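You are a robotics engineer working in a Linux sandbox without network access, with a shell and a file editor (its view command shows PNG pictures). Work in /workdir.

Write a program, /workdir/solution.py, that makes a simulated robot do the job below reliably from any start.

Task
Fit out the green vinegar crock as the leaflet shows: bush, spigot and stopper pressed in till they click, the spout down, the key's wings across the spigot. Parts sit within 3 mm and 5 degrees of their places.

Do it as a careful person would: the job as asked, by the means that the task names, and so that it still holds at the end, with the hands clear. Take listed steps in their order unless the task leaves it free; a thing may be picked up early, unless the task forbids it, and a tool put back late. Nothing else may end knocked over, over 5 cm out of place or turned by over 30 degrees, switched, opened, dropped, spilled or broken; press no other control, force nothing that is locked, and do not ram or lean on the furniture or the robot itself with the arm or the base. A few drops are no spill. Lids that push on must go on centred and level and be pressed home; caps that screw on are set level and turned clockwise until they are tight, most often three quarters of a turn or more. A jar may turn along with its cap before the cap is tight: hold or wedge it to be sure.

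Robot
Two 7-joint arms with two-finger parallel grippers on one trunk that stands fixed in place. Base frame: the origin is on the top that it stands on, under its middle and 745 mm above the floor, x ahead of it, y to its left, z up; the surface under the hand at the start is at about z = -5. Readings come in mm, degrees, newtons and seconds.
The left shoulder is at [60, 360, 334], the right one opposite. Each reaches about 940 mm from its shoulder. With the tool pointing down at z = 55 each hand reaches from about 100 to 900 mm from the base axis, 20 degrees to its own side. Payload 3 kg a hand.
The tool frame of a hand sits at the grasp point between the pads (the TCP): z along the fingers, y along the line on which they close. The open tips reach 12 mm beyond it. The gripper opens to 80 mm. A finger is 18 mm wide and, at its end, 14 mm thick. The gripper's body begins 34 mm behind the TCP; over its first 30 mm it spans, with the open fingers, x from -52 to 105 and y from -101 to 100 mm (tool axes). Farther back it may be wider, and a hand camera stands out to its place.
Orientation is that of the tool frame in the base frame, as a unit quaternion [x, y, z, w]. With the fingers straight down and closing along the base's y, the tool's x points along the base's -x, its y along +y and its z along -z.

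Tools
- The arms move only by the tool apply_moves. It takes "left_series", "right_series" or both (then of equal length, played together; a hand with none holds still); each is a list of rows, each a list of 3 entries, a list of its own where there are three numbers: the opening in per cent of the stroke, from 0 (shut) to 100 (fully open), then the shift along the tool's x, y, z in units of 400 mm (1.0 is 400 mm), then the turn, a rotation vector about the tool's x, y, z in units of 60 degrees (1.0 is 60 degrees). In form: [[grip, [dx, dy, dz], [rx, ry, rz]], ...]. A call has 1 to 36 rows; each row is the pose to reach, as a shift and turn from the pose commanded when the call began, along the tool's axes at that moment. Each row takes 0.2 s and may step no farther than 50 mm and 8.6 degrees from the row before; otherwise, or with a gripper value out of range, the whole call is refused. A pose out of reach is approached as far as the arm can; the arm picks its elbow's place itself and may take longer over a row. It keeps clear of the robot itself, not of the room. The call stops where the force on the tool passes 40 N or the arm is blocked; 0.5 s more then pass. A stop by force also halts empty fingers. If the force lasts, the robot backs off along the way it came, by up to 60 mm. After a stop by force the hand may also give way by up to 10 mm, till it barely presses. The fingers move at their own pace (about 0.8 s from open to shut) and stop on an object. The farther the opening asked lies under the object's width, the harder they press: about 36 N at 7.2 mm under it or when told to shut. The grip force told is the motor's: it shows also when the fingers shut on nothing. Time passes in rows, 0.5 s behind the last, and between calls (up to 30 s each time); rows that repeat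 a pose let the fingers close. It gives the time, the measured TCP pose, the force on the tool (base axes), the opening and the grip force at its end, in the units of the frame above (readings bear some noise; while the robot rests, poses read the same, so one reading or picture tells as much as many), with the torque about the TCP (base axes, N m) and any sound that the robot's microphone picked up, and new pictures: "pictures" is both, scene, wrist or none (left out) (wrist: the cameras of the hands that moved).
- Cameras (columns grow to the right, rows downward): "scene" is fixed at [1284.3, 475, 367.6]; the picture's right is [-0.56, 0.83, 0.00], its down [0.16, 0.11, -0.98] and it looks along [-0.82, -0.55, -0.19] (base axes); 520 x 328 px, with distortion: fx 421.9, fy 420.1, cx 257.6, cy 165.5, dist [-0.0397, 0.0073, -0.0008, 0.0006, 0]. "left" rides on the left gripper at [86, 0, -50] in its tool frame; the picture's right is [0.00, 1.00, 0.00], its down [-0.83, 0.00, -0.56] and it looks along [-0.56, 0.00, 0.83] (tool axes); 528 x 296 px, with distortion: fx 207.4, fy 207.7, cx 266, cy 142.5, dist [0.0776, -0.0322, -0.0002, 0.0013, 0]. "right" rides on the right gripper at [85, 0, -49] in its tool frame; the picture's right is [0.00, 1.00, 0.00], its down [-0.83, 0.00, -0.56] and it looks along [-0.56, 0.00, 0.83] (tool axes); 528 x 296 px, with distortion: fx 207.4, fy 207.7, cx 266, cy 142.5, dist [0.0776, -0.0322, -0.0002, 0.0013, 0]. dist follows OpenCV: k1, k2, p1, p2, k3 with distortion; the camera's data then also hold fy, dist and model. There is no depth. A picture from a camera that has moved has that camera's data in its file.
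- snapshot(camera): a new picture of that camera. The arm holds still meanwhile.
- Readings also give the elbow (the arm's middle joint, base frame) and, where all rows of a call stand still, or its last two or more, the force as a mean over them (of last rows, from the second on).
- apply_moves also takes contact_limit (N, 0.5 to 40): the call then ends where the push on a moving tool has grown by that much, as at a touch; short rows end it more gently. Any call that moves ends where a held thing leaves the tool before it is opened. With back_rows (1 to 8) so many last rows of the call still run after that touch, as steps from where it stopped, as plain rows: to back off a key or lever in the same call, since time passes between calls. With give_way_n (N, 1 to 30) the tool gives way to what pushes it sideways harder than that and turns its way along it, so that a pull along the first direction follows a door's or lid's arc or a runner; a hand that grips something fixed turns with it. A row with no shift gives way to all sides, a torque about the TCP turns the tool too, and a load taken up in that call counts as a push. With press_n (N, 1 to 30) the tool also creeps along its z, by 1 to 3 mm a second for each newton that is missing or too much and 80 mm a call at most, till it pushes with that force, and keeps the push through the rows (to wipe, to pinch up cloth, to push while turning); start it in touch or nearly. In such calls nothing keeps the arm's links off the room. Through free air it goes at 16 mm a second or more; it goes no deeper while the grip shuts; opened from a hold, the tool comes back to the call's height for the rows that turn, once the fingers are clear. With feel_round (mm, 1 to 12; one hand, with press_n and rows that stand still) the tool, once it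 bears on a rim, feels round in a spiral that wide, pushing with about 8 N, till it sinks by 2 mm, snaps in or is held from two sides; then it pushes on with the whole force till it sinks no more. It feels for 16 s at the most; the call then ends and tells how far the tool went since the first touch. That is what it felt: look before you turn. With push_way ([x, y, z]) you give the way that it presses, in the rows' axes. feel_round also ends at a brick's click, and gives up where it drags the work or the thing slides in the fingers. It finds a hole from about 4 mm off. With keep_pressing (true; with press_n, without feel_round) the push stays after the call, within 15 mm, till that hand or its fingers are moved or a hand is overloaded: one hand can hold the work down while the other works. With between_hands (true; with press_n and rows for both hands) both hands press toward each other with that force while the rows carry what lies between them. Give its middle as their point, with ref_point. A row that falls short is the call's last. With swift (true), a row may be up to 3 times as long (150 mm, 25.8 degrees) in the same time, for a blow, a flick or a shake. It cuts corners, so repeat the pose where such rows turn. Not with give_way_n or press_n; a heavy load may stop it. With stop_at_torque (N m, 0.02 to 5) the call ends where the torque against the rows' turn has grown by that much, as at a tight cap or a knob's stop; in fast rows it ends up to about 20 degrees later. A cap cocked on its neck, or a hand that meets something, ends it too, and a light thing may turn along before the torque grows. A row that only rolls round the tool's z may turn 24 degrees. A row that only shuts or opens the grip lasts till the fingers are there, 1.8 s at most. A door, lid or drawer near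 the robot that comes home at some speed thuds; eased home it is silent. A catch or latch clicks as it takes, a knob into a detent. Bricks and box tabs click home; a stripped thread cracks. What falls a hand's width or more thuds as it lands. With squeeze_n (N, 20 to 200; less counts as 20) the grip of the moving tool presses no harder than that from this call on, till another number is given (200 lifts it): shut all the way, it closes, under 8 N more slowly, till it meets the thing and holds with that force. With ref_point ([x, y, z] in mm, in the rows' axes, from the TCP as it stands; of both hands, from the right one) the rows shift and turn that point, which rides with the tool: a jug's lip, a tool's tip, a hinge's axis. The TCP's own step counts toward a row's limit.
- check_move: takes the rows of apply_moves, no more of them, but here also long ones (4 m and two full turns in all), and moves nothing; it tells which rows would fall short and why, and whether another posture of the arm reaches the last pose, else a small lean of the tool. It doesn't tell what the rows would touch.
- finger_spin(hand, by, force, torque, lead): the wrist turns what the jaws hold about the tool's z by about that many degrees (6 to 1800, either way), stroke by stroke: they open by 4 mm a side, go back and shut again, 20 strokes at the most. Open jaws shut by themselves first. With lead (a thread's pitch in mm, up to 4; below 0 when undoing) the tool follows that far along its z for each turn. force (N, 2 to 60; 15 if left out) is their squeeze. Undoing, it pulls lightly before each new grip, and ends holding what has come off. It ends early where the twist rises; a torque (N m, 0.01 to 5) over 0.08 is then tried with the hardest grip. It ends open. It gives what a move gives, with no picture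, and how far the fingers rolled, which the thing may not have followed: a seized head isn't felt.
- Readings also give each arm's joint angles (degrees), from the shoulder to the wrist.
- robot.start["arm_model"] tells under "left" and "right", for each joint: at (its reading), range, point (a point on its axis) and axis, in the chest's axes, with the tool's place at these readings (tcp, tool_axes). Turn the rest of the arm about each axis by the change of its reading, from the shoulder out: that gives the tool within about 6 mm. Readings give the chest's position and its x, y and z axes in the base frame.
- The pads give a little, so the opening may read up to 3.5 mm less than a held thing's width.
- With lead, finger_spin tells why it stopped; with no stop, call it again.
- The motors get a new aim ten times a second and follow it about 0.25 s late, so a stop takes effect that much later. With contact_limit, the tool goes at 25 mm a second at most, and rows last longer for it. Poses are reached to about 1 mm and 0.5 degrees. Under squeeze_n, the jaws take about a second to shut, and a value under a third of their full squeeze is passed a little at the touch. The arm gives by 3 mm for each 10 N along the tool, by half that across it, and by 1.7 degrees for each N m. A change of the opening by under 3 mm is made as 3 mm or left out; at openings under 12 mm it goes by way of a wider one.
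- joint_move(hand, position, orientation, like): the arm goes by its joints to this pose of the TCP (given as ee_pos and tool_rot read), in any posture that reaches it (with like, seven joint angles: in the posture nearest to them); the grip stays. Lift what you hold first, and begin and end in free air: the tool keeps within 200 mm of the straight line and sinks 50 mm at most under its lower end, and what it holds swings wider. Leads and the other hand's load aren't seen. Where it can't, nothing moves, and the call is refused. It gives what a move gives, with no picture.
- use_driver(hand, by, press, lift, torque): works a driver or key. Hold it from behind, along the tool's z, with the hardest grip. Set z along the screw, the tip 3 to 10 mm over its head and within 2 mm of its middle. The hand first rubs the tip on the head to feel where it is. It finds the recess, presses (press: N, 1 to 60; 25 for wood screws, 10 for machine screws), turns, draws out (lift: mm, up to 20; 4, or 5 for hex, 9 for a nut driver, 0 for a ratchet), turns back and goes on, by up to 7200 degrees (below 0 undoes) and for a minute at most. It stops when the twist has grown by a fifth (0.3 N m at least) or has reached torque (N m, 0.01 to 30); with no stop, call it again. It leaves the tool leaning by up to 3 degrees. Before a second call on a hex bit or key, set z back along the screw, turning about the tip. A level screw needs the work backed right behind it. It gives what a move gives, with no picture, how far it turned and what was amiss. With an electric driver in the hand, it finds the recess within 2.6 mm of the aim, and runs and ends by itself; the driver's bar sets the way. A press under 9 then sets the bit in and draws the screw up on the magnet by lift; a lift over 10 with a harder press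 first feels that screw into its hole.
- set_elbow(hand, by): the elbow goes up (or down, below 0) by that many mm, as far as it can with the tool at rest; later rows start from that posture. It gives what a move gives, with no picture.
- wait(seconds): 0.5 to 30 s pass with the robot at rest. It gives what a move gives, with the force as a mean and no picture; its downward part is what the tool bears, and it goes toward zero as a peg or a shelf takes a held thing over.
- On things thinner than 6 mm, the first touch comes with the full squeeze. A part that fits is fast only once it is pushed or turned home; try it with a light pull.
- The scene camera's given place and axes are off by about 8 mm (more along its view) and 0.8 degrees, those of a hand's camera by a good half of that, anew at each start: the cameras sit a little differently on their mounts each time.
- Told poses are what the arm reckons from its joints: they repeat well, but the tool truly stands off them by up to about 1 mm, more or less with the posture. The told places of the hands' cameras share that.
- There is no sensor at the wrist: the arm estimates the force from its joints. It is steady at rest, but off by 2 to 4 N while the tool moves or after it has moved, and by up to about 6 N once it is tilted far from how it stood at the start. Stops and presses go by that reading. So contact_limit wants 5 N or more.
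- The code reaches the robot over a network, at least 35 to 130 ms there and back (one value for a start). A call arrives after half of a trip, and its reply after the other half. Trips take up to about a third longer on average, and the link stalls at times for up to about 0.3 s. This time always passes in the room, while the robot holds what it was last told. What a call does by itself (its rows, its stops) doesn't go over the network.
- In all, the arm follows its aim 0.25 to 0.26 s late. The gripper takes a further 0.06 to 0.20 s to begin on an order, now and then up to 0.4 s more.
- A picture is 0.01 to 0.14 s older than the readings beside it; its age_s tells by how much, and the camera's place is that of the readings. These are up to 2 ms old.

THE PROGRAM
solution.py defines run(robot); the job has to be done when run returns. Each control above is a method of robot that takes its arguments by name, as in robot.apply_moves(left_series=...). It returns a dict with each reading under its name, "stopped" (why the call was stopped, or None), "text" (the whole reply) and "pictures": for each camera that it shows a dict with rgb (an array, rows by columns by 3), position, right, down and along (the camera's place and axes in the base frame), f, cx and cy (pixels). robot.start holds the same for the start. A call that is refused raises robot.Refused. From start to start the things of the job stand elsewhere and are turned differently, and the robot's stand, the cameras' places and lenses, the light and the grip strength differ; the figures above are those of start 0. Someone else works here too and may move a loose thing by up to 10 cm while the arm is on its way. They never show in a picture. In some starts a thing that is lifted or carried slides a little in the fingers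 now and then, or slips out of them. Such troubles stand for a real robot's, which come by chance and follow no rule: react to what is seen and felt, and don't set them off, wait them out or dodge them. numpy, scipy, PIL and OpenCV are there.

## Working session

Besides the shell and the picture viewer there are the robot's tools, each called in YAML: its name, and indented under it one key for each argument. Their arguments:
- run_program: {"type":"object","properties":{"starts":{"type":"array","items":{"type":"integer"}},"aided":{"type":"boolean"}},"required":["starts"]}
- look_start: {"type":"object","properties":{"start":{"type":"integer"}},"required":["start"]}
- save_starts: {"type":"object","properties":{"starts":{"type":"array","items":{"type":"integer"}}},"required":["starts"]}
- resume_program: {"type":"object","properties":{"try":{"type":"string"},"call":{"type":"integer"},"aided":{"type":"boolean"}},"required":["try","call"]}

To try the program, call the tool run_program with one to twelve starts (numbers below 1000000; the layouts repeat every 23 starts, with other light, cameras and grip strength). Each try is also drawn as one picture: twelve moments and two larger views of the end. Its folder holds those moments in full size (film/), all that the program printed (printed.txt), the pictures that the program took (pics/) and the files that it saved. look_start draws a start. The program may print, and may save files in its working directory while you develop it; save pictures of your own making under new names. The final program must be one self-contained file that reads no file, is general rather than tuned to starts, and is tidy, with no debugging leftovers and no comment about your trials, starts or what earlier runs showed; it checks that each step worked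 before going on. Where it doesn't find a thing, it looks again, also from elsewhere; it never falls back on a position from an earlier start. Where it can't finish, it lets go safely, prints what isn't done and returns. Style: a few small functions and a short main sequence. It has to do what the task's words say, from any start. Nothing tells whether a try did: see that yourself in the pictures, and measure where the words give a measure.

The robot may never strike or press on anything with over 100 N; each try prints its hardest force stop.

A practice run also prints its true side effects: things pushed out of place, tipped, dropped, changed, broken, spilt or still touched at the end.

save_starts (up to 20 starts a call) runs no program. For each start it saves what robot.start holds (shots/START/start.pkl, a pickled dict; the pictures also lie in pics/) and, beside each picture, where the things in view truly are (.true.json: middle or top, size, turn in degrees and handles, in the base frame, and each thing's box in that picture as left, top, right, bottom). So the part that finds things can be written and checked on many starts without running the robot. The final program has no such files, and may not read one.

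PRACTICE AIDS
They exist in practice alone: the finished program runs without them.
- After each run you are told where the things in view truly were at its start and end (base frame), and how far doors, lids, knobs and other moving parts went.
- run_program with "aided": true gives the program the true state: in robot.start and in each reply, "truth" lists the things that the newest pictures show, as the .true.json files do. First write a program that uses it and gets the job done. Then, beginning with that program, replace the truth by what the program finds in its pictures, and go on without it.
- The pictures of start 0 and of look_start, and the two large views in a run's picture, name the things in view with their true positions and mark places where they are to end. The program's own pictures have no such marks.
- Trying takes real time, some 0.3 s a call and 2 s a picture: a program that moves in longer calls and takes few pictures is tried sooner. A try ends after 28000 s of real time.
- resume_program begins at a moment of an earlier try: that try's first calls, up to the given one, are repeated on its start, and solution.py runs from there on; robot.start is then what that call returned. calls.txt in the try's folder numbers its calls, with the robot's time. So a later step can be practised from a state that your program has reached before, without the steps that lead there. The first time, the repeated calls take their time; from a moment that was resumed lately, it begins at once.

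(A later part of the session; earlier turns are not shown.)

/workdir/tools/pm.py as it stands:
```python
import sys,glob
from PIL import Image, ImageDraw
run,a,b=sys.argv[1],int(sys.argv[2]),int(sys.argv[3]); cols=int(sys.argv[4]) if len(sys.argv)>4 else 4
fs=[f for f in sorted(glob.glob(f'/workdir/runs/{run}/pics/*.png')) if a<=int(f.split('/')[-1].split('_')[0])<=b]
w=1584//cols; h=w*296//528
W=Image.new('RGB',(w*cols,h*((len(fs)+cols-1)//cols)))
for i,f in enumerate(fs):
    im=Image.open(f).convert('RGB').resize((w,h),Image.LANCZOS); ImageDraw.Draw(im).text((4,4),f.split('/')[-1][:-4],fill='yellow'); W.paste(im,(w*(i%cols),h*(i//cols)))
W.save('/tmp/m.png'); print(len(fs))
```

```bash
cd /workdir && cat src/a_geom.py src/b_models.py src/c_view.py
```

```text
"""Fit out the vinegar crock: bush, spigot, key, grate, lid, filling cup and stopper, in the leaflet's order.

Every thing has a solid model. Its pose is found by fitting the model's edges to the pictures of the hand
cameras. Lengths are in mm, angles in degrees, poses are 4 x 4 matrices.
"""
import heapq
import itertools
import random
from dataclasses import dataclass
from functools import cached_property

import cv2
import numpy as np
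from numpy.linalg import inv, norm
from scipy.spatial import cKDTree
from scipy.spatial.transform import Rotation


# ---------------------------------------------------------------- poses

def pose(x=0.0, y=0.0, z=0.0, roll=0.0, pitch=0.0, yaw=0.0):
    return frame(Rotation.from_euler("xyz", [roll, pitch, yaw], degrees=True).as_matrix(), [x, y, z])


def frame(axes, origin):
    result = np.eye(4)
    result[:3, :3], result[:3, 3] = axes, origin
    return result


def apply(at, points):
    return np.asarray(points, float) @ at[:3, :3].T + at[:3, 3]


def turn_between(a, b):
    """The rotation vector from a to b, in a's axes."""
    return Rotation.from_matrix(a[:3, :3].T @ b[:3, :3]).as_rotvec(degrees=True)


def gap(a, b):
    return norm(a[:3, 3] - b[:3, 3])


def heading(vector):
    return np.degrees(np.arctan2(vector[1], vector[0]))


def angle(a, b):
    return np.degrees(np.arccos(np.clip(np.dot(a, b), -1, 1)))


def unit(vectors):
    return vectors / np.maximum(norm(vectors, axis=-1, keepdims=True), 1e-9)


def blend(a, b, share):
    turn = Rotation.from_rotvec(share * turn_between(a, b), degrees=True).as_matrix()
    return frame(a[:3, :3] @ turn, a[:3, 3] + share * (b[:3, 3] - a[:3, 3]))


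# ---------------------------------------------------------------- solid models

WHOLE = (0, 0, 0, np.inf)


class Solid:
    """A profile of (radius, height) corners, listed anticlockwise, swept round the z axis of `at`.

    With `slab`, the section is a rectangle that is so many times as long in x as in y. With `stretch`, the halves of
    the round section are drawn apart by that much each way along y.
    """

    def __init__(self, profile, at=pose(), slab=None, stretch=0):
        profile = np.array(profile, float)
        self.profile, self.at, self.slab, self.stretch = profile, at, slab, stretch
        self.low = profile[:, 1].min() - 1
        cells = np.round((profile - [0, self.low]) * 4).astype(np.int32)
        self.mask = cv2.fillPoly(np.zeros(cells.max(0)[::-1] + 3, np.uint8), [cells], 1)
        if slab:
            section = np.array([[slab, 1], [-slab, 1], [-slab, -1], [slab, -1]])
        else:
            turns = np.radians(np.arange(3.75, 360, 7.5) if profile[:, 0].max() > 14 else np.arange(7.5, 360, 15))
            section = np.c_[np.cos(turns), np.sin(turns)]
        drawn = np.sign(section) * [0, stretch]
        rings = apply(at, [np.c_[r * section + drawn, np.full(len(section), z)] for r, z in profile])
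        above, beside = np.roll(rings, -1, 0), np.roll(rings, -1, 1)
        faces = unit(np.cross(np.roll(above, -1, 1) - rings, above - beside))
        faces[profile[:, 0] + np.roll(profile[:, 0], -1) == 0] = 0
        spacing = max(2, norm(np.ptp(rings, axis=(0, 1))) / 30)
        edges = []
        for ends, others in ((beside, np.roll(faces, 1, 0)), (above, np.roll(faces, 1, 1))):
            for a, b, one, other in zip(*(v.reshape(-1, 3) for v in (rings, ends, faces, others))):
                if norm(b - a) > 0.1 and norm(one) > 0.5 and norm(other) > 0.5 and one @ other < 0.99999:
                    count = max(1, round(norm(b - a) / spacing))
                    edges += [(a + (b - a) * (i + 0.5) / count, unit(b - a), one, other) for i in range(count)]
        self.edges, self.bands = np.array(edges), np.concatenate([rings, above], 1)

    def contains(self, points):
        x, y, z = np.moveaxis(apply(inv(self.at), points), -1, 0)
        y = np.maximum(abs(y) - self.stretch, 0)
        radius = np.maximum(abs(x) / self.slab, y) if self.slab else np.hypot(x, y)
        rows = np.clip(np.round((z - self.low) * 4), 0, self.mask.shape[0] - 1).astype(int)
        return self.mask[rows, np.minimum(np.round(radius * 4), self.mask.shape[1] - 1).astype(int)] > 0


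def hidden(points, eye, bodies):
    """Which points lie behind one of the (model, pose) bodies, seen from the eye."""
    rays = points[:, None] + unit(eye - points)[:, None] * np.geomspace(1.5, 190, 30)[:, None]
    result = np.zeros(len(points), bool)
    for model, at in bodies:
        local = apply(inv(at), rays)
        for solid in model:
            result |= solid.contains(local).any(1)
    return result


def outline(model, at, eye, others=(), focus=WHOLE):
    """Points and directions of the silhouettes and creases that the eye sees, within the sphere `focus`."""
    points, along, one, other = np.concatenate([solid.edges for solid in model]).transpose(1, 0, 2)
    to_eye = apply(inv(at), eye) - points
    sees_one, sees_other = (one * to_eye).sum(1) > 0, (other * to_eye).sum(1) > 0
    keep = np.flatnonzero((sees_one != sees_other) | (sees_one & ((one * other).sum(1) < 0.8)))
    keep = keep[norm(points[keep] - focus[:3], axis=1) < focus[3]]
    lifted = apply(at, points[keep] + 0.4 * unit(one[keep] + other[keep]))
    keep = keep[~hidden(lifted, eye, [(model, at), *others])]
    return points[keep], along[keep]


@dataclass(eq=False)
class Thing:
    """Something in the workplace; `at` is its pose while that is known."""
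    name: str
    tint: tuple
    model: list
    turns: tuple = (0,)         # turns about its z axis that leave it looking the same
    at: np.ndarray = None
    spot: np.ndarray = None     # where a part was last, and where the crock was first

    @property
    def cloud(self):
        return np.concatenate([solid.edges[:, 0] for solid in self.model])

    @cached_property
    def middle(self):
        return self.cloud.mean(0)


@dataclass(eq=False)
class Part(Thing):
    """A thing that goes into its seat along its own -z. Once fitted, it counts as a piece of the crock."""
    seat: np.ndarray = None     # its place, in the crock's frame
    mouth: tuple = None         # the sphere of the crock that is looked at to aim it
    depth: float = 0            # how far it goes in
    snaps: bool = False
    handle: float = 0           # how far up its axis the fingers take it
    width: float = 0            # its width there
    lean: float = 100           # how far from its axis the hand may lean
    lies: tuple = ()            # the ways it can lie once fallen: its axis's tilt and its turn about that axis
    strayed: bool = False       # whether it had to be looked for, and so may lie askew
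    sticks: np.ndarray = None   # its pose in the crock's frame while it is part way in
    fitted: bool = False        # whether it is home

    @property
    def started(self):
        return self.sticks is not None


# Tints as log(red / green) and log(blue / green), taken from the board's.
GREY, GREEN, CREAM = (0, 0), (-0.26, -0.54), (0.09, -0.15)
CORK, BOXWOOD, OAK, ROSEWOOD = (0.25, -0.35), (0.23, -0.47), (0.29, -0.4), (0.25, -0.2)
ROUND = tuple(range(0, 360, 30))
BOARD = Thing("board", GREY, [
    Solid([(0, -12), (450, -12), (450, 0), (0, 0)], slab=170 / 450),
    Solid([(6, 0), (15, 0), (15, 18), (6, 18)], pose(80, 310)),
    Solid([(6, 0), (16, 0), (16, 18), (6, 18)], pose(80, -330)),
    Solid([(0, 0), (17, 0), (17, 22), (0, 22)], pose(48, -200), slab=0.25),
    Solid([(0, 0), (13, 0), (13, 6), (0, 6)], pose(66, -200), slab=0.3),
    Solid([(0, 0), (11.5, 0), (11.5, 33), (0, 33)], pose(32, 210), slab=0.45),
    Solid([(0, 0), (11.5, 0), (11.5, 19), (0, 19)], pose(75, 210), slab=1)])
CROCK = Thing("crock", GREEN, [
    Solid([(0, 36), (56, 36), (71.6, 60.5), (80, 90), (81, 120), (79.3, 145.5), (69, 165.5), (58.3, 185.5), (60, 210.4),
           (51.8, 210.4), (49.3, 207.4), (49.3, 158), (42, 158), (42, 140), (0, 140)]),
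    Solid([(13.4, 70), (23.8, 70), (20, 97), (15, 97), (13.4, 95)], pose(z=80, pitch=90))])
BUSH = Part("bush", CORK, [
    Solid([(7.2, -18), (12.2, -18), (13, -16.5), (13, 0), (16.2, 0), (15.6, 16), (8.8, 16), (7.2, 14)])],
    ROUND, seat=pose(97, 0, 80, pitch=90), mouth=(97, 0, 80, 34), depth=18, snaps=True, handle=16.5, width=32,
    lean=180, lies=((0, 0), (79, 0), (180, 0)))
SPIGOT = Part("spigot", BOXWOOD, [
    Solid([(0, -26), (6, -26), (7, -24.5), (7, 0), (11, 0), (9.3, 20), (6.9, 20), (6.9, 54), (0, 58)]),
    Solid([(0, -13), (12.4, -13), (12.4, 14), (6.9, 14), (5.4, 12), (5.4, -10), (0, -10)],
          pose(z=29, pitch=-90)),
    Solid([(0, -6), (5, -4), (6.9, 0), (6.6, 13.5), (0, 13.5)], pose(4, 0, 56, pitch=71))],
    seat=pose(113, 0, 80, pitch=90), mouth=(113, 0, 80, 28), depth=26, snaps=True, handle=29, width=25,
    lean=124, lies=((0, 0), (82, 0), (87, 90), (87, -90), (90, 180)))
KEY = Part("key", ROSEWOOD, [
    Solid([(0, 0), (3.7, 0), (4.7, 1.5), (4.7, 22.2), (8, 22.2), (8, 23.4), (0, 27)]),
    Solid([(0, 26.7), (2.5, 26.8), (3.8, 27.6), (4.6, 28.9), (4.6, 41.7), (3.8, 43), (2.5, 43.8), (0, 43.9)],
          stretch=14.1)],
    (0, 180), seat=pose(142, 0, 71), mouth=(146, 0, 82, 38), depth=23, handle=35, width=38,
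    lies=((98, 0), (90, 90)))
GRATE = Part("grate", OAK, [
    Solid([(0, 0), (47, 0), (48.2, 1.5), (48.2, 7.5), (6.5, 7.5), (6.5, 28), (8.4, 32), (8.4, 52), (0, 52)])],
    ROUND, seat=pose(z=158), mouth=(0, 0, 210, 66), depth=52, handle=42, width=16)
LID = Part("lid", GREEN, [
    Solid([(5.8, 10), (43, 10), (43, 0), (48, 0), (48, 10), (60.5, 10), (61, 14), (17.6, 25.5), (16, 40),
           (8.2, 40), (5.8, 38)])],
    ROUND, seat=pose(z=200.7), mouth=(0, 0, 210, 66), depth=9.5, handle=33.5, width=34)
CUP = Part("cup", CREAM, [
    Solid([(0, 0), (4.5, 0), (5.5, 1.5), (5.5, 24), (19.5, 44.6), (21.1, 64), (18.1, 64), (16.7, 62),
           (16.7, 47), (0, 47)])],
    ROUND, seat=pose(z=210.7), mouth=(0, 0, 238, 26), depth=30, handle=55, width=41, lies=((72, 0), (180, 0)))
STOPPER = Part("stopper", ROSEWOOD, [
    Solid([(0, 0), (15, 0), (16.2, 1.5), (16.2, 14), (20.8, 14), (20.8, 17.5), (10, 21.5), (11, 33.5),
           (6, 37), (0, 37)])],
    ROUND, seat=pose(z=260.7), mouth=(0, 0, 270, 32), depth=14, snaps=True, handle=30.5, width=21,
    lies=((70, 0), (122, 0)))
PARTS = [BUSH, SPIGOT, KEY, GRATE, LID, CUP, STOPPER]
TAP = [BUSH, SPIGOT, KEY]       # pressing these in would slide or tip the crock
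DISCS = [GRATE, LID]            # these only rest on the stoneware, and are not pressed against it

# The hand in the tool's frame: a pad's outline and a finger's hulls (y from the jaw's face), and covering spheres.
PAD = [(9, -1.2, 9.3), (9, 9.4, 9.4), (9, 9.5, -5.3), (-9, 8.6, -5.2), (-9, 0, -5.3)]
FINGER = [[(10.5, -1.5, 11), (10.5, 16, 11), (10.5, -1.5, -7), (10.5, 17, -7)],
          [(12, 7, -6), (12, 17, -6), (12, 5, -40), (12, 34, -40)]]
FINGER_SPHERES = [(3, 7, 3, 9), (-3, 7, 3, 9), (0, 9, -7, 12), (0, 15, -21, 14)]
HAND = np.array([(x, y, z, 12) for x in (-20, 20) for y in range(-90, 91, 30) for z in (-46, -88)]
                + [(x, y, z, 13) for x, z in ((70, -47), (95, -63)) for y in (-10, 10)]
                + [(-40, 0, -46, 12), (-40, 0, -88, 12), (60, 0, -75, 18)]
                + [(0, 0, z, 56) for z in (-140, -200, -260)], float)
DOWN = pose(roll=180)
PLAY = 13       # how much wider than a thing the fingers open to pass it


# ---------------------------------------------------------------- seeing

class View:
    """One picture of a hand camera, with the camera's pose corrected by its mount."""

    def __init__(self, picture, tool, opening, mount=pose(), load=None, hold=None):
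        axes = Rotation.from_matrix(np.column_stack([picture[k] for k in ("right", "down", "along")])).as_matrix()
        self.at = frame(axes, picture["position"]) @ mount
        self.eye, self.tool, self.opening, self.lens = self.at[:3, 3], tool, opening, picture
        rgb = cv2.GaussianBlur(np.asarray(picture["rgb"], np.float32), (0, 0), 0.6)
        self.contrast = rgb @ np.float32([[0.33, 1.5, 1], [0.33, -1.5, 1], [0.33, 0, -2]])
        self.light = cv2.GaussianBlur(rgb.mean(2), (0, 0), 3) + 15
        self.tint = np.log(rgb + 14) @ np.float32([[1, 0], [-1, -1], [0, 1]])
        self.likenesses = {}
        self.clear = np.pad(np.ones(np.subtract(rgb.shape[:2], 6), np.uint8), 3)
        for side, piece in itertools.product((1, -1), FINGER):
            corners = [(x * edge, side * (opening / 2 + y), z) for x, y, z in piece for edge in (1, -1)]
            cv2.fillConvexPoly(self.clear, cv2.convexHull(np.int32(self.project(apply(tool, corners)))), 0)
        for solid in load.model if load else []:
            for band in self.project(apply(tool @ hold, solid.bands)):
                hull = cv2.convexHull(np.int32(band))
                cv2.polylines(cv2.fillConvexPoly(self.clear, hull, 0), [hull], True, 0, 7)
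        self.grain = grain(self.contrast)
        self.grain *= (self.clear / (norm(self.grain, axis=2) + (self.light / 8) ** 2))[..., None]

    def project(self, points):
        x, y, z = np.moveaxis(apply(inv(self.at), points), -1, 0)
        x, y = x / np.maximum(z, 1), y / np.maximum(z, 1)
        k1, k2, p1, p2, k3 = self.lens["dist"]
        r = np.minimum(x * x + y * y, 2.2)
        scale = 1 + r * (k1 + r * (k2 + r * k3)) + np.clip(2 * (p1 * y + p2 * x), -0.1, 0.1)
        return np.stack([(x * scale + p2 * r) * self.lens["f"] + self.lens["cx"],
                         (y * scale + p1 * r) * self.lens["fy"] + self.lens["cy"]], -1)

    def bodies(self, but):
        """The models and poses of what else may stand in the way."""
        return [(thing.model, thing.at) for thing in (CROCK, *PARTS) if thing is not but and thing.at is not None]

    def likeness(self, tint):
        """How well each pixel matches the tint, from 0 to 1. The board serves as a grey card."""
        if tint not in self.likenesses:
            grey = np.exp(-(norm(self.tint - (-0.025, -0.07), axis=2) / 0.125) ** 4) * self.clear
            if tint == GREY:
                return grey
            top = self.project(apply(BOARD.at, np.mgrid[-168:169:8, -448:449:8, :1].reshape(3, -1).T))
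            board = cv2.fillConvexPoly(np.zeros_like(self.clear), cv2.convexHull(np.int32(top.clip(-9999, 9999))), 1)
            card = self.tint[grey * board > 0.3]
            seen = self.tint - (np.median(card, 0) if len(card) > 50 else (-0.025, -0.07))
            strength = seen @ tint / np.dot(tint, tint)
            astray = norm(seen - strength[..., None] * tint, axis=2) / (0.05 + 0.15 * norm(tint))
            window = np.interp(strength, [0.25, 0.6, 1.5, 2], [0, 1, 1, 0])
            if tint[0] > 0.2:       # off the board, the table and the floor look like the wooden parts
                window *= board
            self.likenesses[tint] = np.float32(window * np.exp(-astray ** 2) * self.clear)
        return self.likenesses[tint]

    def across(self, points, along):
        """The picture's direction across each edge."""
        return unit(self.project(points + 0.2 * along) - self.project(points))[:, ::-1] * [1, -1]

    def edges_near(self, pixels, across, reach):
        """How far across each pixel the likeliest edge lies, and how clear it is (0 to 1)."""
        steps = np.arange(-reach - 1, reach + 1.1, 0.5)
        line = sample(self.contrast, pixels[:, None] + across[:, None] * steps[:, None], cv2.INTER_CUBIC)
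        slope = norm(line[:, 2:] - line[:, :-2], axis=2) / sample(self.light, pixels[:, None]).clip(1)
        before, here, after = slope[:, :-2], slope[:, 1:-1], slope[:, 2:]
        peaks = here * (here >= before) * (here > after)
        best = np.arange(len(pixels)), np.argmax(peaks * np.exp(-(steps[2:-2] / reach) ** 2), 1)
        fine = 0.25 * (after - before)[best] / np.maximum((2 * here - before - after)[best], 1e-6)
        clarity = np.clip((peaks[best] - 0.03) / 0.15, 0, 1) * sample(self.clear, pixels[:, None])[:, 0]
        return steps[2:-2][best[1]] + np.clip(fine, -0.5, 0.5), clarity


def sample(image, pixels, mode=cv2.INTER_NEAREST):
    return cv2.remap(image, np.float32(np.clip(pixels, -9, 9999)), None, mode)


def grain(image):
    """The edge at each pixel, as a vector at twice its angle: dark on light is the same as light on dark."""
    dx, dy = (np.atleast_3d(cv2.Scharr(image, -1, *order)) / 16 for order in ((1, 0), (0, 1)))
    return np.dstack([(dx * dx - dy * dy).sum(2), (2 * dx * dy).sum(2)])


def nudge(change):
    """The pose for a shift and a rotation vector."""
    return frame(Rotation.from_rotvec(change[3:], degrees=True).as_matrix(), change[:3])


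def fit_edges(sets, moved, spread, reach, start):
    """The change that best lays edges onto the pictures' edges, and the share of edges that then agree.

    `sets` holds (view, points, directions); `moved(change)` is the points' pose; `spread` is how large each
    of the six changes is likely to be.
    """
    found, seen = [], 0
    for view, points, along in sets:
        at = moved(start)
        pixels, across = view.project(apply(at, points)), view.across(apply(at, points), along @ at[:3, :3].T)
        shift, clarity = view.edges_near(pixels, across, reach)
        seen += int(sample(view.clear, pixels[None]).sum())
        found.append((view, points, across, (pixels * across).sum(1) + shift, clarity))

    def misses(change):
        at = moved(change)
        return np.concatenate([(view.project(apply(at, points)) * across).sum(1) - aim
                               for view, points, across, aim, _ in found])

    clarity, change, spread = np.concatenate([f[-1] for f in found]), np.array(start, float), np.maximum(spread, 1e-4)
    for _ in range(3):
        miss = misses(change)
        rates = np.array([(misses(change + 0.01 * e) - miss) / 0.01 for e in np.eye(6)])
        weight = clarity / (1 + (3 * miss / reach) ** 2)
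        change -= np.linalg.solve((rates * weight) @ rates.T + np.diag(spread ** -2.0),
                                  (rates * weight) @ miss + change / spread ** 2)
    return change, (clarity * (abs(misses(change)) < 0.8)).sum() / max(seen, 20)


def pad_edges(opening, size=1.0):
    """Points and directions along the outline of both pads, drawn at that size."""
    corners = (np.array(PAD) - (0, 3, 0)) * size + (0, 3 + opening / 2, 0)
    corners = np.array([corners, corners * (1, -1, 1)])
    shares, sides = np.linspace(0.2, 0.8, 8)[:, None, None, None], np.diff(corners, axis=1)
    return (corners[:, :-1] + shares * sides).reshape(-1, 3), unit(shares * sides).reshape(-1, 3)


def find_mount(shots):
    """How the camera truly sits on the hand, from the dark pads' outline in (picture, tool, opening) shots."""
    views = [View(*shot) for shot in shots]
    hands = np.array([inv(view.at) @ view.tool for view in views])
    hand = frame(Rotation.from_matrix(hands[:, :3, :3]).mean().as_matrix(), hands[:, :3, 3].mean(0))
    for view in views:
        view.at, view.clear = pose(), np.ones_like(view.clear)

    def darker_inside(change):
        at = inv(nudge(change)) @ hand
        inner, outer = ([sample(view.contrast, view.project(apply(at, pad_edges(view.opening, size)[0]))[None])[..., 0]
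                         for view in views] for size in (0.6, 1.35))
        return np.tanh(2 * np.log(np.add(outer, 6) / np.add(inner, 6))).mean()

    sets, tries = [(view, *pad_edges(view.opening)) for view in views], []
    for change in np.mgrid[-8:9:4, -8:9:4, -15:16:6, :1, :1, :1].reshape(6, -1).T:
        for reach in (8, 4, 2, 1.5):
            change, agree = fit_edges(sets, lambda c: inv(nudge(c)) @ hand, [8, 8, 8, 0, 0, 0.3], reach, change)
        tries.append((agree + darker_inside(change), change))
    agree, change = max(tries, key=lambda t: t[0])
    note("mount", change, agree, max([0] + [a for a, c in tries if norm(c - change) > 1.5]))
    return nudge(change)
```

```bash
cd /workdir && cat src/d_find.py src/e_arm.py
```

```text
def refine(thing, at, views, spread, pivot=None, reaches=(4, 2.5, 1.5), focus=WHOLE):
    """The thing's pose after fitting its edges, shifted and turned in the pivot's frame, and how well they agree."""
    pivot, change, agree = pose(*at[:3, 3]) if pivot is None else pivot, np.zeros(6), 0
    spin = np.r_[0, 0, 0, at[:3, 2] @ pivot[:3, :3]] * (thing.turns is ROUND)

    def moved(change):
        return pivot @ nudge(change - spin * (spin @ change)) @ inv(pivot) @ at

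    for reach in reaches:
        sets = [(view, *outline(thing.model, moved(change), view.eye, view.bodies(thing), focus)) for view in views]
        if sets := [edges for edges in sets if len(edges[1])]:
            change, agree = fit_edges(sets, moved, spread, reach, change)
    return moved(change), agree


def slide(thing, at, view, radius):
    """Slide the thing level, by about the radius at most, to where its silhouette best matches in colour and edges."""
    middle = apply(at, thing.middle)
    if angle(unit(middle - view.eye), view.at[:3, 2]) > 58:
        return 0, at
    rates = (view.project(middle + np.eye(3)[:2]) - view.project(middle)).T
    bands = [band for solid in thing.model for band in view.project(apply(at, solid.bands)).clip(-200, 700)]
    pixels = np.concatenate(bands)
    border, reach = int(min(np.ptp(pixels, axis=0).mean() / 7, 12)) + 2, int(radius * norm(rates, 2))
    low = np.floor(pixels.min(0)) - border
    size = np.int32(np.ceil(pixels.max(0)) + border - low + 1)
    fine = np.zeros(3 * size[::-1], np.float32)
    for band in bands:
        cv2.fillConvexPoly(fine, cv2.convexHull(np.int32(3 * (band - low) + 1.5)), 1)
    mask = cv2.resize(fine, size, interpolation=cv2.INTER_AREA)
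    ring = cv2.dilate(mask, cv2.getStructuringElement(cv2.MORPH_ELLIPSE, (2 * border + 1,) * 2))
    ring -= cv2.dilate(mask, np.ones((3, 3)))
    edges = grain(mask) * mask.sum() / norm(grain(mask), axis=2).sum()
    seen, clear = (cv2.warpAffine(np.float32(image), np.c_[np.eye(2), reach - low], size + 2 * reach)
                   for image in (np.dstack([view.likeness(thing.tint), view.grain]), view.clear))
    scores = cv2.matchTemplate(seen, np.dstack([mask - ring * min(1, mask.sum() / ring.sum()), edges]), cv2.TM_CCORR)
    scores /= 2 * np.maximum(cv2.matchTemplate(clear, mask, cv2.TM_CCORR), min(0.7 * mask.sum(), 4000))
    _, score, _, best = cv2.minMaxLoc(scores)
    return score, pose(*np.linalg.lstsq(rates, np.subtract(best, reach))[0]) @ at


def find(thing, views, rests, spots, radius, spread):
    """How sure the best match is (0 to 2) of any of these resting poses near any of the spots, and its pose."""
    room, fits = Room(thing), []
    tries = [(*slide(thing, pose(*spot) @ rest, view, radius), view)
             for view, spot, rest in itertools.product(views, spots, rests)]
    for score, at, view in sorted(tries, key=lambda t: -t[0]):
        if score < 0.15 or len(fits) > 30:
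            break
        fresh = sum(gap(at, other) < 15 for _, other in fits) < 4
        if fresh and (thing not in PARTS or room.has_place(thing, at, view)):
            at, agree = refine(thing, slide(thing, at, view, radius / 4)[1], [view], spread)
            fits.append((slide(thing, at, view, 0)[0] + agree, at))
    return max(fits, key=lambda fit: fit[0], default=(0, None))


def find_board(views):
    """The board's pose, with x toward the edge that lies away from the robot."""
    rests = [pose(z=7, yaw=yaw) for yaw in range(-90, 90, 3)]
    sure, at = find(BOARD, views, rests, [(450, 0)], 350, [20, 20, 0, 0, 0, 3])     # anywhere within the arms' reach
    note("board", sure)
    if sure < 0.5:
        raise Lost("the parts board is not in sight")
    return refine(BOARD, at, views, [20, 20, 5, 0, 0, 3], reaches=(12, 6, 3, 1.5))[0]


def find_crock(views):
    spots = apply(BOARD.at, list(itertools.product((-80, 80), range(-320, 321, 160), [0])))[:, :2]
    sure, at = find(CROCK, views, [frame(BOARD.at[:3, :3], [0, 0, BOARD.at[2, 3]])], spots, 120, [9, 9, 3, 0, 0, 0])
    note("crock", sure)
    if sure < 0.9:
        raise Lost("the crock is not in sight")
    at, _ = refine(CROCK, at, views, [5, 5, 5, 0, 0, 0])
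    turned = [at @ pose(yaw=yaw) for yaw in range(0, 360, 3)]
    at = max(turned, key=lambda at: sum(slide(CROCK, at, view, 0)[0] for view in views))
    return refine(CROCK, at, views, [5, 5, 5, 0, 0, 5])[0]


def grounded(part, at):
    """The part's pose with these axes when it touches the plane z = 0 over the origin."""
    return frame(at[:3, :3], [0, 0, -(part.cloud @ at[2, :3]).min()])


def find_part(part, views, middle, span, lies=()):
    """How surely and where the pictures show the part near the middle, as laid out or lying in one of these ways."""
    rests = [{BUSH: pose(z=22, pitch=90), SPIGOT: pose(z=32, pitch=90)}.get(part, pose())]
    rests += [grounded(part, pose(pitch=tilt) @ pose(yaw=turn)) for tilt, turn in lies]
    rests = [pose(z=BOARD.at[2, 3], yaw=yaw) @ rest for rest in rests
             for yaw in range(0, 360 // len(part.turns) if abs(rest[2, 2]) > 0.99 else 360, 15)]
    shifts = [(x, y, 0) for x in range(-span[0], span[0] + 1, 90) for y in range(-span[1], span[1] + 1, 90)]
    sure, at = find(part, views, rests, apply(frame(BOARD.at[:3, :3], middle), shifts)[:, :2], 60, [5, 5, 0, 0, 0, 10])
    note("find", part.name, sure)
    return sure, at


def find_strayed(part, views, middle):
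    """How surely and where two pictures show a part that has moved or fallen, perhaps onto or against something."""
    askew = list(itertools.product(range(12, 180, 16), range(0, 360 // len(part.turns), 30)))
    best = (0, None)
    for span, lies in (((135, 135), part.lies), ((0, 0), askew)):
        if best[0] > 1.45 or (at := find_part(part, views[:1], middle, span, lies)[1]) is None:
            break
        at, agree = measure(part, around(at, 3), views)
        sure, middle = agree + min(slide(part, at, view, 0)[0] for view in views), apply(at, part.middle)
        note("stereo", agree, sure)
        if sure > best[0] + 0.12:
            best = sure, at
    return best


def measure(thing, starts, views, focus=WHOLE, yaw=3):
    """The best fit from any of these poses, with the height free, and how well it agrees."""
    tilt = 3 if thing in PARTS and thing.strayed and abs(starts[0][2, 2]) < 0.99 else 0
    return max((refine(thing, at, views, [4, 4, 2, tilt, tilt, yaw], reaches=(7, 4, 2.5, 1.5), focus=focus)
                for at in starts), key=lambda fit: fit[1])


def around(at, radius):
    """The pose and its six neighbours at that distance."""
    return [at] + [pose(*side * radius * axis) @ at for axis in np.eye(3) for side in (1, -1)]


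def track(part, views):
    """The part's pose in these pictures if it is still about where it was; else None."""
    starts = around(part.at, 3) + [slide(part, part.at, view, 12)[1] for view in views]
    if part.started and part in (BUSH, SPIGOT):     # these sag and creep out until they have clicked
        starts += [CROCK.at @ part.seat @ pose(pitch=sag) @ pose(z=out)
                   for sag in (2, 7, 13) for out in range(1, 20, 4)]
    if part.started and part in DISCS:      # these may have come down on the rim
        starts += [CROCK.at @ pose(x, y, part.mouth[2]) for x in range(-36, 37, 9) for y in range(-36, 37, 9)]
    at, agree = measure(part, starts, views)
    cover = max(slide(part, at, view, 0)[0] for view in views)
    note("track", part.name, cover, agree)
    return at if agree + cover / 3 > 0.5 else None


def track_crock(views, focus):
    """Measure the crock anew: its turn from the whole of it, its place from the piece in focus."""
    starts = [CROCK.at @ pose(x, y) for x in (0, -5, 5) for y in range(-12, 13, 4)]
    at, _ = measure(CROCK, starts, views, focus, yaw=0)
    if focus[0]:
        turned, _ = refine(CROCK, at, views, [8, 8, 2, 0, 0, 4], reaches=(12, 7, 4, 2.5, 1.5))
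        at = frame(turned[:3, :3], apply(at, focus[:3])) @ inv(pose(*focus[:3]))
    at, agree = measure(CROCK, around(at, 2), views, focus, yaw=0)
    check(CROCK, "aim", agree, (at - CROCK.at)[:3, 3], at=at)
    if agree < (0.33 if gap(at, CROCK.at) < 4 else 0.38):
        raise Lost("the crock is not where it was")
    CROCK.at = at


# ---------------------------------------------------------------- moving

TRUNK = np.array([(-10, 0, z, 50 if z < 100 else 35) for z in range(0, 900, 30)], float)
BENDS = list(itertools.product([0], (0, -12), [0], (0, 14), [0], (0, -18, 18), (0, -45, 45)))


class Trouble(Exception):
    """A step did not go as it should."""


class Askew(Trouble):
    """The held part has to be put down and taken anew."""


class Lost(Trouble):
    """The crock has to be looked for."""


class Breakage(Trouble):
    """There is no use in going on."""


def hand_spheres(tool, opening):
    fingers = [(x, side * (opening / 2 + y), z, r) for side in (1, -1) for x, y, z, r in FINGER_SPHERES]
    spheres = np.r_[HAND, fingers]
    return np.c_[apply(tool, spheres[:, :3]), spheres[:, 3]]


def apart(spheres, others):
    """The least distance between two sets of (x, y, z, radius) spheres."""
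    return (norm(spheres[:, None, :3] - others[:, :3], axis=2) - spheres[:, 3:] - others[:, 3]).min()


class Room:
    """The free space round the things as they are now known, and before the leaflet that leans behind the board."""

    def __init__(self, *ignored):
        clouds = [apply(t.at, t.cloud) for t in (BOARD, CROCK, *PARTS) if t.at is not None and t not in ignored]
        if BOARD.at is not None:
            clouds.append(apply(BOARD.at, [(-180 - 0.56 * z, y, z) for y in range(-20, 601, 20)
                                           for z in range(10, 271, 20)]))
        self.tree = cKDTree(np.concatenate([TRUNK[:, :3], *clouds]))

    def clearance(self, spheres):
        local = apply(inv(BOARD.at), spheres[:, :3])
        height = local[:, 2] + np.clip((abs(local[:, :2]) - (170, 450)).max(1), 0, 12)
        nearest = np.minimum(self.tree.query(spheres[:, :3])[0], height)
        return min((nearest - spheres[:, 3]).min(), apart(spheres, TRUNK))

    def has_place(self, part, at, view):
        """Whether the part could be there: not under the crock, not in anything else, and mostly in view."""
        cloud = apply(at, part.cloud[::11])
        on_cradle = cloud[:, 2].min() > BOARD.at[2, 3] + 3
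        if gap(at, CROCK.at) < 75 or not (on_cradle or self.tree.query(cloud.mean(0))[0] > 10):
            return False
        in_view = sample(view.clear, view.project(cloud)[None]) & ~hidden(cloud, view.eye, view.bodies(part))
        return in_view.mean() > 0.7


class Arm:
    """One arm with its hand, its camera and what it holds."""
    clicks = 0      # how many catches hold, going by the sounds heard

    def __init__(self, robot, side):
        self.robot, self.side, self.reply = robot, side, robot.start
        self.mount, self.grip, self.missed = None, self.read("gripper_width"), []
        self.tare()
        self.other = self.load = self.hold = None       # the other arm, the held part and its pose in the tool's frame
        self.origin = self.grasp = self.span = None     # where and how the part was taken, and its width then
        self.seen = self.clarity = None                 # how it looks in the hand, and how clearly it showed at first
        model = robot.start["arm_model"][side]
        chest = frame(np.transpose(robot.start["chest axes"]), robot.start["chest position"])
        self.zero, self.limits = np.array(model["at"]), np.transpose(model["range"]) + [[6], [-6]]
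        self.pivots, self.axes = apply(chest, model["point"]), unit(np.array(model["axis"]) @ chest[:3, :3].T)
        self.tip = chest @ frame(np.transpose(model["tool_axes"]), model["tcp"])
        self.shoulder = self.pivots[0]
        self.home = pose(self.shoulder[0] + 380, self.shoulder[1] * 1.6, 430, 180, 0, 180)
        self.parked = np.r_[hand_spheres(self.home, 80), self.links(self.solve(self.home))]

    def read(self, name):
        return np.array(self.reply[f"{self.side}_{name}"], float)

    def tare(self):
        self.rest_force = self.read("wrist_force")

    def call(self, control, **arguments):
        reply = getattr(self.robot, control)(**arguments)
        sounds = "".join(line for line in reply["text"].splitlines() if line.startswith("heard"))
        Arm.clicks += sounds.count("snap") - sounds.count("pop")
        return reply

    @property
    def tool(self):
        return frame(Rotation.from_quat(self.read("tool_rot")).as_matrix(), self.read("ee_pos"))

    def forward(self, joints):
        """The tool's pose and the joints' pivots and axes at these joint angles."""
        link, pivots, axes = np.eye(4), [], []
        turns = Rotation.from_rotvec(self.axes * (joints - self.zero)[:, None], degrees=True).as_matrix()
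        for pivot, axis, turn in zip(self.pivots, self.axes, turns):
            pivots.append(apply(link, pivot))
            axes.append(link[:3, :3] @ axis)
            link = link @ frame(turn, pivot - turn @ pivot)
        return link @ self.tip, np.array(pivots), np.array(axes)

    def solve(self, goal, joints=None):
        """Joint angles with the elbow up that reach the goal, near the given ones if any; else None."""
        if joints is None:
            joints = self.zero.copy()
            swing = heading(goal[:3, 3] - self.shoulder) - heading(self.tip[:3, 3] - self.shoulder)
            joints[0] += swing * self.axes[0, 2]
            excess = joints[0] - np.clip(joints[0], -55, 55)      # keeps the elbow off the trunk
            joints[:3] += (-excess, 0, excess)
            joints[6] += (heading(goal[:3, 1]) - heading(self.tip[:3, 1]) - swing) * self.axes[6, 2]
            joints[6] -= 360 * round((joints[6] - self.limits[:, 6].mean()) / 360)
        for _ in range(40):
            tool, pivots, axes = self.forward(joints)
            error = np.r_[goal[:3, 3] - tool[:3, 3], 4 * tool[:3, :3] @ turn_between(tool, goal)]
            if norm(error) < 0.5:
                return joints if joints[3] > 36 else None
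            rates = np.r_[np.radians(np.cross(axes, tool[:3, 3] - pivots)).T, 4 * axes.T] * [1, 1, 0.3, 1, 1, 1, 1]
            step = rates.T @ np.linalg.solve(rates @ rates.T + 0.05 * np.eye(6), error) * [1, 1, 0.3, 1, 1, 1, 1]
            joints = np.clip(joints + step / max(1, abs(step).max() / 15), *self.limits)
        return None

    def links(self, joints):
        """Spheres (x, y, z, radius) that cover the arm, from its foot to its wrist."""
        _, pivots, axes = self.forward(joints)
        centres = np.r_[np.linspace(pivots[1] - [0, 0, 300], pivots[1], 4), np.linspace(pivots[1], pivots[3], 4)[1:3],
                        [pivots[k] + side * axes[k] for k in (1, 3, 5) for side in (60, -60)],
                        np.linspace(pivots[3], pivots[4], 6)[1:]]
        return np.c_[centres, [100, 85] + [62] * (len(centres) - 2)]

    def spheres(self):
        return np.r_[hand_spheres(self.tool, 80), self.links(self.read("joint angles"))]

    def strain(self, joints):
        """How awkward a posture is: joints near their ends, the elbow swung out, the elbow or wrist nearly straight."""
        room = np.minimum(joints - self.limits[0], self.limits[1] - joints)
        return np.clip(20 - room, 0, None).sum() + abs(joints[2]) / 3 + max(0, 75 - joints[3]) + max(0, 20 - joints[5])

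    def wariness(self, goal):
        """The cost of a pose for being like those that the hand has failed to get to."""
        cost = sum(max(0, 150 - 6 * norm(turn_between(at, goal))) for at in self.missed if gap(at, goal) < 120)
        return cost if cost < 250 else np.inf

    def series(self, start, goals):
        """The rows for these poses. Their rotation vectors run on smoothly past half a turn."""
        rows, last = [], np.zeros(3)
        for goal in goals:
            turn = turn_between(start, goal)
            last = min(turn, turn - 360 * unit(turn), key=lambda same: norm(same - last))
            rows.append([float(np.clip(self.grip / 0.8, 0, 100)), ((inv(start) @ goal)[:3, 3] / 400).round(6).tolist(),
                         (last / 60).round(6).tolist()])
        return {f"{self.side}_series": rows}

    def can_follow(self, way):
        return "fall short" not in self.call("check_move", **self.series(self.tool, way))["text"]

    def move(self, *goals, grip=None, step=45, rest=0, **options):
        """Go through the poses in straight lines; tells why it stopped early, if it did."""
        self.grip = self.grip if grip is None else grip
        path = [self.tool]
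        for a, b in zip((self.tool, *goals), goals):
            count = int(max(gap(a, b) / step, norm(turn_between(a, b)) / 7.5)) + 1
            path += [blend(a, b, (i + 1) / count) for i in range(count)]
        path += [path[-1]] * rest
        for i in range(0, len(path) - 1, 36):
            self.reply = self.call("apply_moves", **self.series(path[i], path[i + 1:i + 37]), **options)
            if "crash" in self.reply["text"]:
                raise Breakage("something was heard to break")
            if self.load and self.read("gripper_width") < 0.6 * self.span:
                name, self.load = self.load.name, None
                raise Trouble(f"the {name} slipped out of the fingers")
            if self.reply["stopped"] or "out of reach" in self.reply["text"]:
                return self.reply["stopped"] or f"the {self.side} hand fell short"
        return None

    def reach(self, *goals, within=1.5, **options):
        """Move through free air and make sure that the hand got there."""
        stopped = self.move(*goals, **options)
        for _ in range(3):
            if not stopped and within < gap(self.tool, goals[-1]) < 25:
                stopped = self.move(goals[-1], rest=1)
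        if self.reply["stopped"] or gap(self.tool, goals[-1]) > 4:
            self.missed.append(goals[-1])
            raise Trouble(stopped or f"the {self.side} hand fell short")

    def shot(self):
        return self.call("snapshot", camera=self.side)["pictures"][self.side], self.tool, self.read("gripper_width")

    def look(self):
        return View(*self.shot(), self.mount, self.load, self.hold)

    def calibrate(self):
        """Find the camera's mount from pictures of the fingers at several openings."""
        shots = []
        for grip in (16, 48, 80):
            self.move(grip=grip, rest=3)
            shots.append(self.shot())
        self.mount = find_mount(shots)


def tightness(clearance):
    return 400 / (clearance + 4) if clearance > 0 else np.inf


def crowding(room, hand):
    """The cost of the hand's nearness to things. Only its fingers may come close to the ground."""
    body, fingers = hand[:len(HAND)], hand[len(HAND):]
    if room.clearance(fingers) < -2:
        return np.inf
    return tightness(room.clearance(body) - 5) + tightness((room.tree.query(fingers[:, :3])[0] - fingers[:, 3]).min())


def cheapest(choices, *costs):
    """Yields (sum of the costs, choice), cheapest first. The later costs are only worked out as they are needed."""
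    queue = [(0, i, choice, costs) for i, choice in enumerate(choices)]
    while queue and queue[0][0] < np.inf:
        total, i, choice, untried = heapq.heappop(queue)
        if untried:
            heapq.heappush(queue, (total + untried[0](*choice), i, choice, untried[1:]))
        else:
            yield total, choice


def easiest(arms, goals, room, openings=80, avoid=None, hover=(0, 0, 75)):
    """Yields (cost, (arm, index)) for the tool poses that an arm can take and hover over, the easiest first."""
    openings, hovers = np.broadcast_to(openings, len(goals)), np.broadcast_to(hover, (len(goals), 3))
    rough = [crowding(room, hand_spheres(goal, opening)) + angle(goal[:3, 2], [0, 0, -1]) / 2
             if goal[2, 2] < -0.2 else np.inf for goal, opening in zip(goals, openings)]

    def posture(arm, i):
        costs = []
        for goal in (goals[i], pose(*hovers[i]) @ goals[i]):
            if (joints := arm.solve(goal)) is None:
                return np.inf
            links = arm.links(joints)
            body = np.r_[links[8:], hand_spheres(goal, openings[i])]
            others = np.r_[links[:3], arm.other.parked if avoid is None else avoid]
            costs.append(arm.strain(joints) + tightness(room.clearance(body[:-2 * len(FINGER_SPHERES)]) - 5)
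                         + tightness((apart(body, others) - 20) / 3))
        return max(costs)

    return cheapest(itertools.product(arms, range(len(goals))),
                    lambda arm, i: rough[i] + abs(goals[i][1, 3] - arm.shoulder[1]) / 30,
                    lambda arm, i: arm.wariness(goals[i]), posture)


def raised(arm, at, joints, height):
    """A pose over this one at that height, set upright and drawn in as far as the arm needs, with its joints."""
    out = (at[:3, 3] - arm.shoulder)[:2]
    height = max(height, at[2, 3])
    easy = pose(*arm.shoulder[:2] + unit(out) * np.clip(norm(out), 350, 680), height, 180, 0, heading(at[:3, 1]) + 90)
    for share in np.linspace(0, 1, 6):
        high = blend(frame(at[:3, :3], [*at[:2, 3], height]), easy, share)
        if (solved := arm.solve(high, joints)) is not None:
            return high, solved
    return at, joints


def travel(arm, goal, **options):
    """Go up as far as needed to pass everything, then across, with the joints bent aside if need be, then down."""
    room, other, now, last = Room(), arm.other.spheres(), arm.read("joint angles"), arm.solve(goal)
    load = np.empty((0, 3)) if arm.load is None else apply(arm.hold, arm.load.cloud[::20])
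    ends = {height: (raised(arm, arm.tool, now, height), raised(arm, goal, last, height))
            for height in range(80, 431, 50) if last is not None}
    ways, blocked = {}, []

    def risk(height, bend):
        (up, first), (down, second) = ends[height]
        span, tools, clearances = abs(second - first).max(), [], []
        shares = np.linspace(0, 1, min(int(span / 7) + 2, 35))[:, None]
        for joints in first + shares * (second - first) + np.sin(np.pi * shares) * bend * min(1, span / 60):
            joints = np.clip(joints, *arm.limits)
            tools.append(arm.forward(joints)[0])
            body = np.r_[hand_spheres(tools[-1], 80), arm.links(joints)[8:], np.insert(apply(tools[-1], load), 3, 0, 1)]
            clearances.append(min(room.clearance(body), apart(body, other) - 12, 30))
            if clearances[-1] <= 0 and len(tools) > 1:
                return np.inf
        ways[height, bend] = [up, *tools[1:-1], down, goal]
        return ((3 - np.divide(clearances, 10)) ** 4).sum()

    def detour(height, bend):
        return height / 100 + norm(bend) / 20

    for cost, choice in cheapest(itertools.product(ends, BENDS), detour, risk):
        if blocked.count(choice[0]) < 4 and arm.can_follow(ways[choice]):
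            note("travel", arm.side, len(ways), len(blocked), cost, choice)
            return arm.reach(*ways[choice], **options)
        blocked.append(choice[0])
    arm.missed.append(goal)
    raise Trouble(f"the {arm.side} arm finds no free way")


def park(arm):
    """Put the arm out of the other one's way, elbow up."""
    home = arm.home
    if gap(arm.tool, home) > 20:
        travel(arm, home)
    joints = arm.solve(home)
    if abs(joints - arm.read("joint angles")).max() > 15:
        arm.reply = arm.call("joint_move", hand=arm.side, position=home[:3, 3].tolist(), like=joints.tolist(),
                             orientation=Rotation.from_matrix(home[:3, :3]).as_quat().tolist())


def look_at(arms, point, distance, yaws=ROUND, slants=(0, 10)):
    """Point a camera at the point, from so many degrees off the vertical over it; gives its arm."""
    goals = [pose(*point, pitch=slant, yaw=yaw) @ pose(z=distance, pitch=-34) @ DOWN @ pose(-86, 0, 50)
             for yaw in yaws for slant in slants]
    for _, (arm, i) in easiest(arms, goals, Room(), hover=(0, 0, 0)):
        park(arm.other)
        travel(arm, goals[i], rest=1)
        return arm
    raise Trouble("no camera can get there")


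def side_views(arm):
    """Two pictures from either side of where the hand is, as far apart as there is room for."""
    room, middle, views = Room(), arm.tool, []
    for side in (1, -1):
        for at in (middle @ pose(y=side * y) for y in (30, 15, 0)):
            hand = hand_spheres(at, arm.read("gripper_width"))
            if room.clearance(hand) > 10 and apart(hand, arm.other.spheres()) > 20:
                break
        arm.move(at, step=25, rest=1)
        views.append(arm.look())
    arm.reach(middle, step=25, within=3)
    return views
```

```bash
cd /workdir && cat src/y_truth.py src/z_dbg.py; ls runs/065_start102 runs/065_start95; cat runs/065_start102/printed.txt; echo; cat runs/065_start95/printed.txt; echo; cat runs/065_start96/printed.txt; echo;  cat runs/065_start101/printed.txt
```

```text
def true_pose(name,t,z0=None):
    c=t['centre']
    if name=='crock': return pose(*c[:2],t['foot_top_z'][0],yaw=t['yaw']-90)@pose(-8.5)
    if name=='board': return pose(*c[:2],t['foot_top_z'][0]+12,yaw=t['yaw']-90)
    if name=='bush': return pose(*c,yaw=t['yaw']-90)@pose(1,pitch=90)
    if name=='spigot': return pose(*c,yaw=t['yaw']-90)@pose(-20.5,0,3.4,pitch=90)
    return pose(*c[:2],t['foot_top_z'][0],yaw=t['yaw']-90 if name=='key' else 0)
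def check(thing,label,*more,at=None,look=None):
    if look is not None and _spy.truth: look.look()
    at=thing.at if at is None else at
    if at is None: return note('CHECK',label,thing.name,'none')
    if thing.name not in _spy.fresh: return note('CHECK',label,thing.name,'at',at[:3,3],*more)
    t=_spy.truth[thing.name]; mid={'crock':[8.2,0,105],'bush':[0,0,-1],'spigot':[3.4,0,20.5],'key':[0,0,22],'grate':[0,0,26],'lid':[0,0,20],'cup':[0,0,32],'stopper':[0,0,18.5]}[thing.name]
    e=apply(at,mid)-t['centre']; yaw=heading(at[:3,2] if thing.name in('bush','spigot') else at[:3,0])
    note('CHECK',label,thing.name,'err',e.round(1),*(['yaw',round((yaw-t['yaw']+180)%180-90,1)] if thing.name in('crock','bush','spigot','key') else []),'tilt',t['tilt'],*more)

# ---- development harness (never part of the final program)
import pickle as _pk, traceback as _tb, re as _re
class _Spy:
    def __init__(s, r): s.r=r; s.start=r.start; s.Refused=r.Refused; s.n=0; s.log=open('log.txt','w'); s.truth={}; s.see(r.start); s.last=r.start
    def see(s, rep):
        if rep.get('truth') or not hasattr(s,'fresh'): s.fresh=[t['name'].split()[-1] for t in rep.get('truth') or []]
        for t in rep.get('truth') or []:
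            k=t['name'].split()[-1]; o=s.truth.get(k); s.truth[k]=t
            P={p.name:p for p in PARTS}.get(k)
            if o and k not in('flap','board','wall','bar') and norm(np.subtract(o['centre'],t['centre']))>4 and not (P and (P.at is None or P.started) and s.n>34):
                s.log.write(f"# MOVED {k} {o['centre']} -> {t['centre']} yaw {o.get('yaw')}->{t.get('yaw')} tilt {t.get('tilt')}\n")
    def __getattr__(s, name):
        f=getattr(s.r,name)
        def call(**k):
            rep=f(**k); s.n+=1; s.see(rep)
            side='left' if 'left_series' in k or 'left' in (k.get('hand'),k.get('camera')) else 'right'
            o={a:(np.round(b,2).tolist() if isinstance(b,list) else b) for a,b in k.items() if 'series' not in a}
            line=f'{s.n} {name} {side} {o}'
            if side+'_ee_pos' in rep:
                s.last=rep
                line+=f" t={rep['t']} p={rep[side+'_ee_pos']} F={rep[side+'_wrist_force']} w={rep[side+'_gripper_width']}/{rep[side+'_gripper_force']} q={np.round(rep[side+'_joint angles']).astype(int).tolist()}"
            extra=[l for l in rep['text'].split('\n') if not _re.match(r't:|left_|right_|chest|taken|\w+ joints allow',l)]
            s.log.write(line+' '+' | '.join(extra)+'\n'); s.log.flush()
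            if name=='snapshot':
                _pk.dump(dict(pic=rep['pictures'][k['camera']],truth=rep.get('truth'),side=side,state=dict(at={t.name:t.at for t in (BOARD,CROCK,*PARTS)},started=[p.name for p in PARTS if p.started],fitted=[p.name for p in PARTS if p.fitted],mount=_arms[side].mount,hold=_arms[side].hold,load=_arms[side].load and _arms[side].load.name),last={a:b for a,b in s.last.items() if a not in('pictures','truth')}),open(f'{side[0]}_{s.n:03d}.pkl','wb'))
            return rep
        return call
def note(*a):
    _spy.log.write('# '+' '.join(str(np.round(x,2)) if isinstance(x,(np.ndarray,float,np.floating)) else str(x) for x in a)+'\n'); _spy.log.flush()
_run=run
_arms={}; _init=Arm.__init__
def _init2(s,r,side): _init(s,r,side); _arms[side]=s
Arm.__init__=_init2
def run(robot):
    global _spy
    _spy=_Spy(robot)
    np.set_printoptions(suppress=True,linewidth=200)
    try: _run(_spy)
    except Exception as e: print(' < '.join(f'{f.name}:{f.lineno}' for f in _tb.extract_tb(e.__traceback__)[:0:-1]), repr(e)[:300])
runs/065_start102:
calls.txt
film
film.png
pics
printed.txt
solution.py

runs/065_start95:
calls.txt
film
film.png
pics
printed.txt
solution.py
grate: the right hand did not get a proper grip
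grate: the right hand did not get a proper grip
grate: the right hand did not get a proper grip
grate: the right hand did not get a proper grip
grate: the right hand did not get a proper grip
grate: the right hand did not get a proper grip
grate: the right hand did not get a proper grip
Not fitted: grate, lid, cup, stopper

grate: the right hand did not get a proper grip
grate: the right hand did not get a proper grip
grate: the right hand did not get a proper grip
grate: the right hand did not get a proper grip
grate: the right hand did not get a proper grip
grate: the grate is not in sight
grate: the right hand did not get a proper grip
grate: the grate is not in sight
grate: the crock is not seen clearly
grate: the right hand did not get a proper grip
Not fitted: grate, lid, cup, stopper

cup: the cup slipped out of the fingers
stopper: no hand can take the stopper as it lies
stopper: no hand can take the stopper as it lies
stopper: no hand can take the stopper as it lies
stopper: no hand can take the stopper as it lies
stopper: no hand can take the stopper as it lies
stopper: no hand can take the stopper as it lies
stopper: no hand can take the stopper as it lies
Not fitted: stopper

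spigot: the spigot did not go into its hole
spigot: the spigot slipped out of the fingers
spigot: the spigot did not go into its hole
spigot: the crock is not where it was
spigot: the spigot slipped out of the fingers
spigot: the spigot cannot be taken for its seat as it lies
```

```bash
cd /workdir && python3 tools/pm.py 065_start102 300 385 4; ./ct 065_start102 280 360; ls runs/065_start102/pics | awk -F_ '$1>=295 && $1<=390' | tr '\n' ' '
```

```text
18
280:1.4 281:1.4 282:7.6c 283:6.4 284:1.0 285:0.9 286:1.2j 287:0.1c 288:3.2 289:1.0 290:1.2 291:0.0s 292:1.4 293:0.1s 294:1.0 295:2.0 296:0.0s 297:3.5 298:1.9 299:0.1s 300:2.4 301:0.2c 302:5.0 303:0.9 304:1.2 305:0.1s 306:1.4 307:0.0s 308:1.0 309:3.4 310:0.1s 311:5.7 312:1.6 313:3.4 314:1.1 315:1.6 316:1.2 317:0.1s 318:1.4 319:0.0s 320:1.0 321:2.6c 322:4.0 323:1.1 324:0.1s 325:1.4 326:0.0s 327:1.0 328:8.8c 329:4.0 330:1.2 331:0.0s 332:1.4 333:0.1s 334:1.0 335:3.7c 336:6.0 337:1.2 338:0.0s 339:1.4 340:0.1s 341:1.0 342:8.5c 343:7.8 344:3.4 345:1.1 346:0.1s 347:1.4 348:0.0s 349:1.0 350:2.1 351:0.0s 352:3.5 353:2.0 354:1.5 355:2.6 356:1.2 357:1.5 358:0.1c 359:5.4 360:1.6j 
302_right.json 302_right.png 304_right.json 304_right.png 327_right.json 327_right.png 329_right.json 329_right.png 332_right.json 332_right.png 335_right.json 335_right.png 342_right.json 342_right.png 344_right.json 344_right.png 347_right.json 347_right.png 354_right.json 354_right.png 357_right.json 357_right.png 362_right.json 362_right.png 364_right.json 364_right.png 369_right.json 369_right.png 371_right.json 371_right.png 377_right.json 377_right.png 379_right.json 379_right.png 385_right.json 385_right.png 388_right.json 388_right.png 
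```

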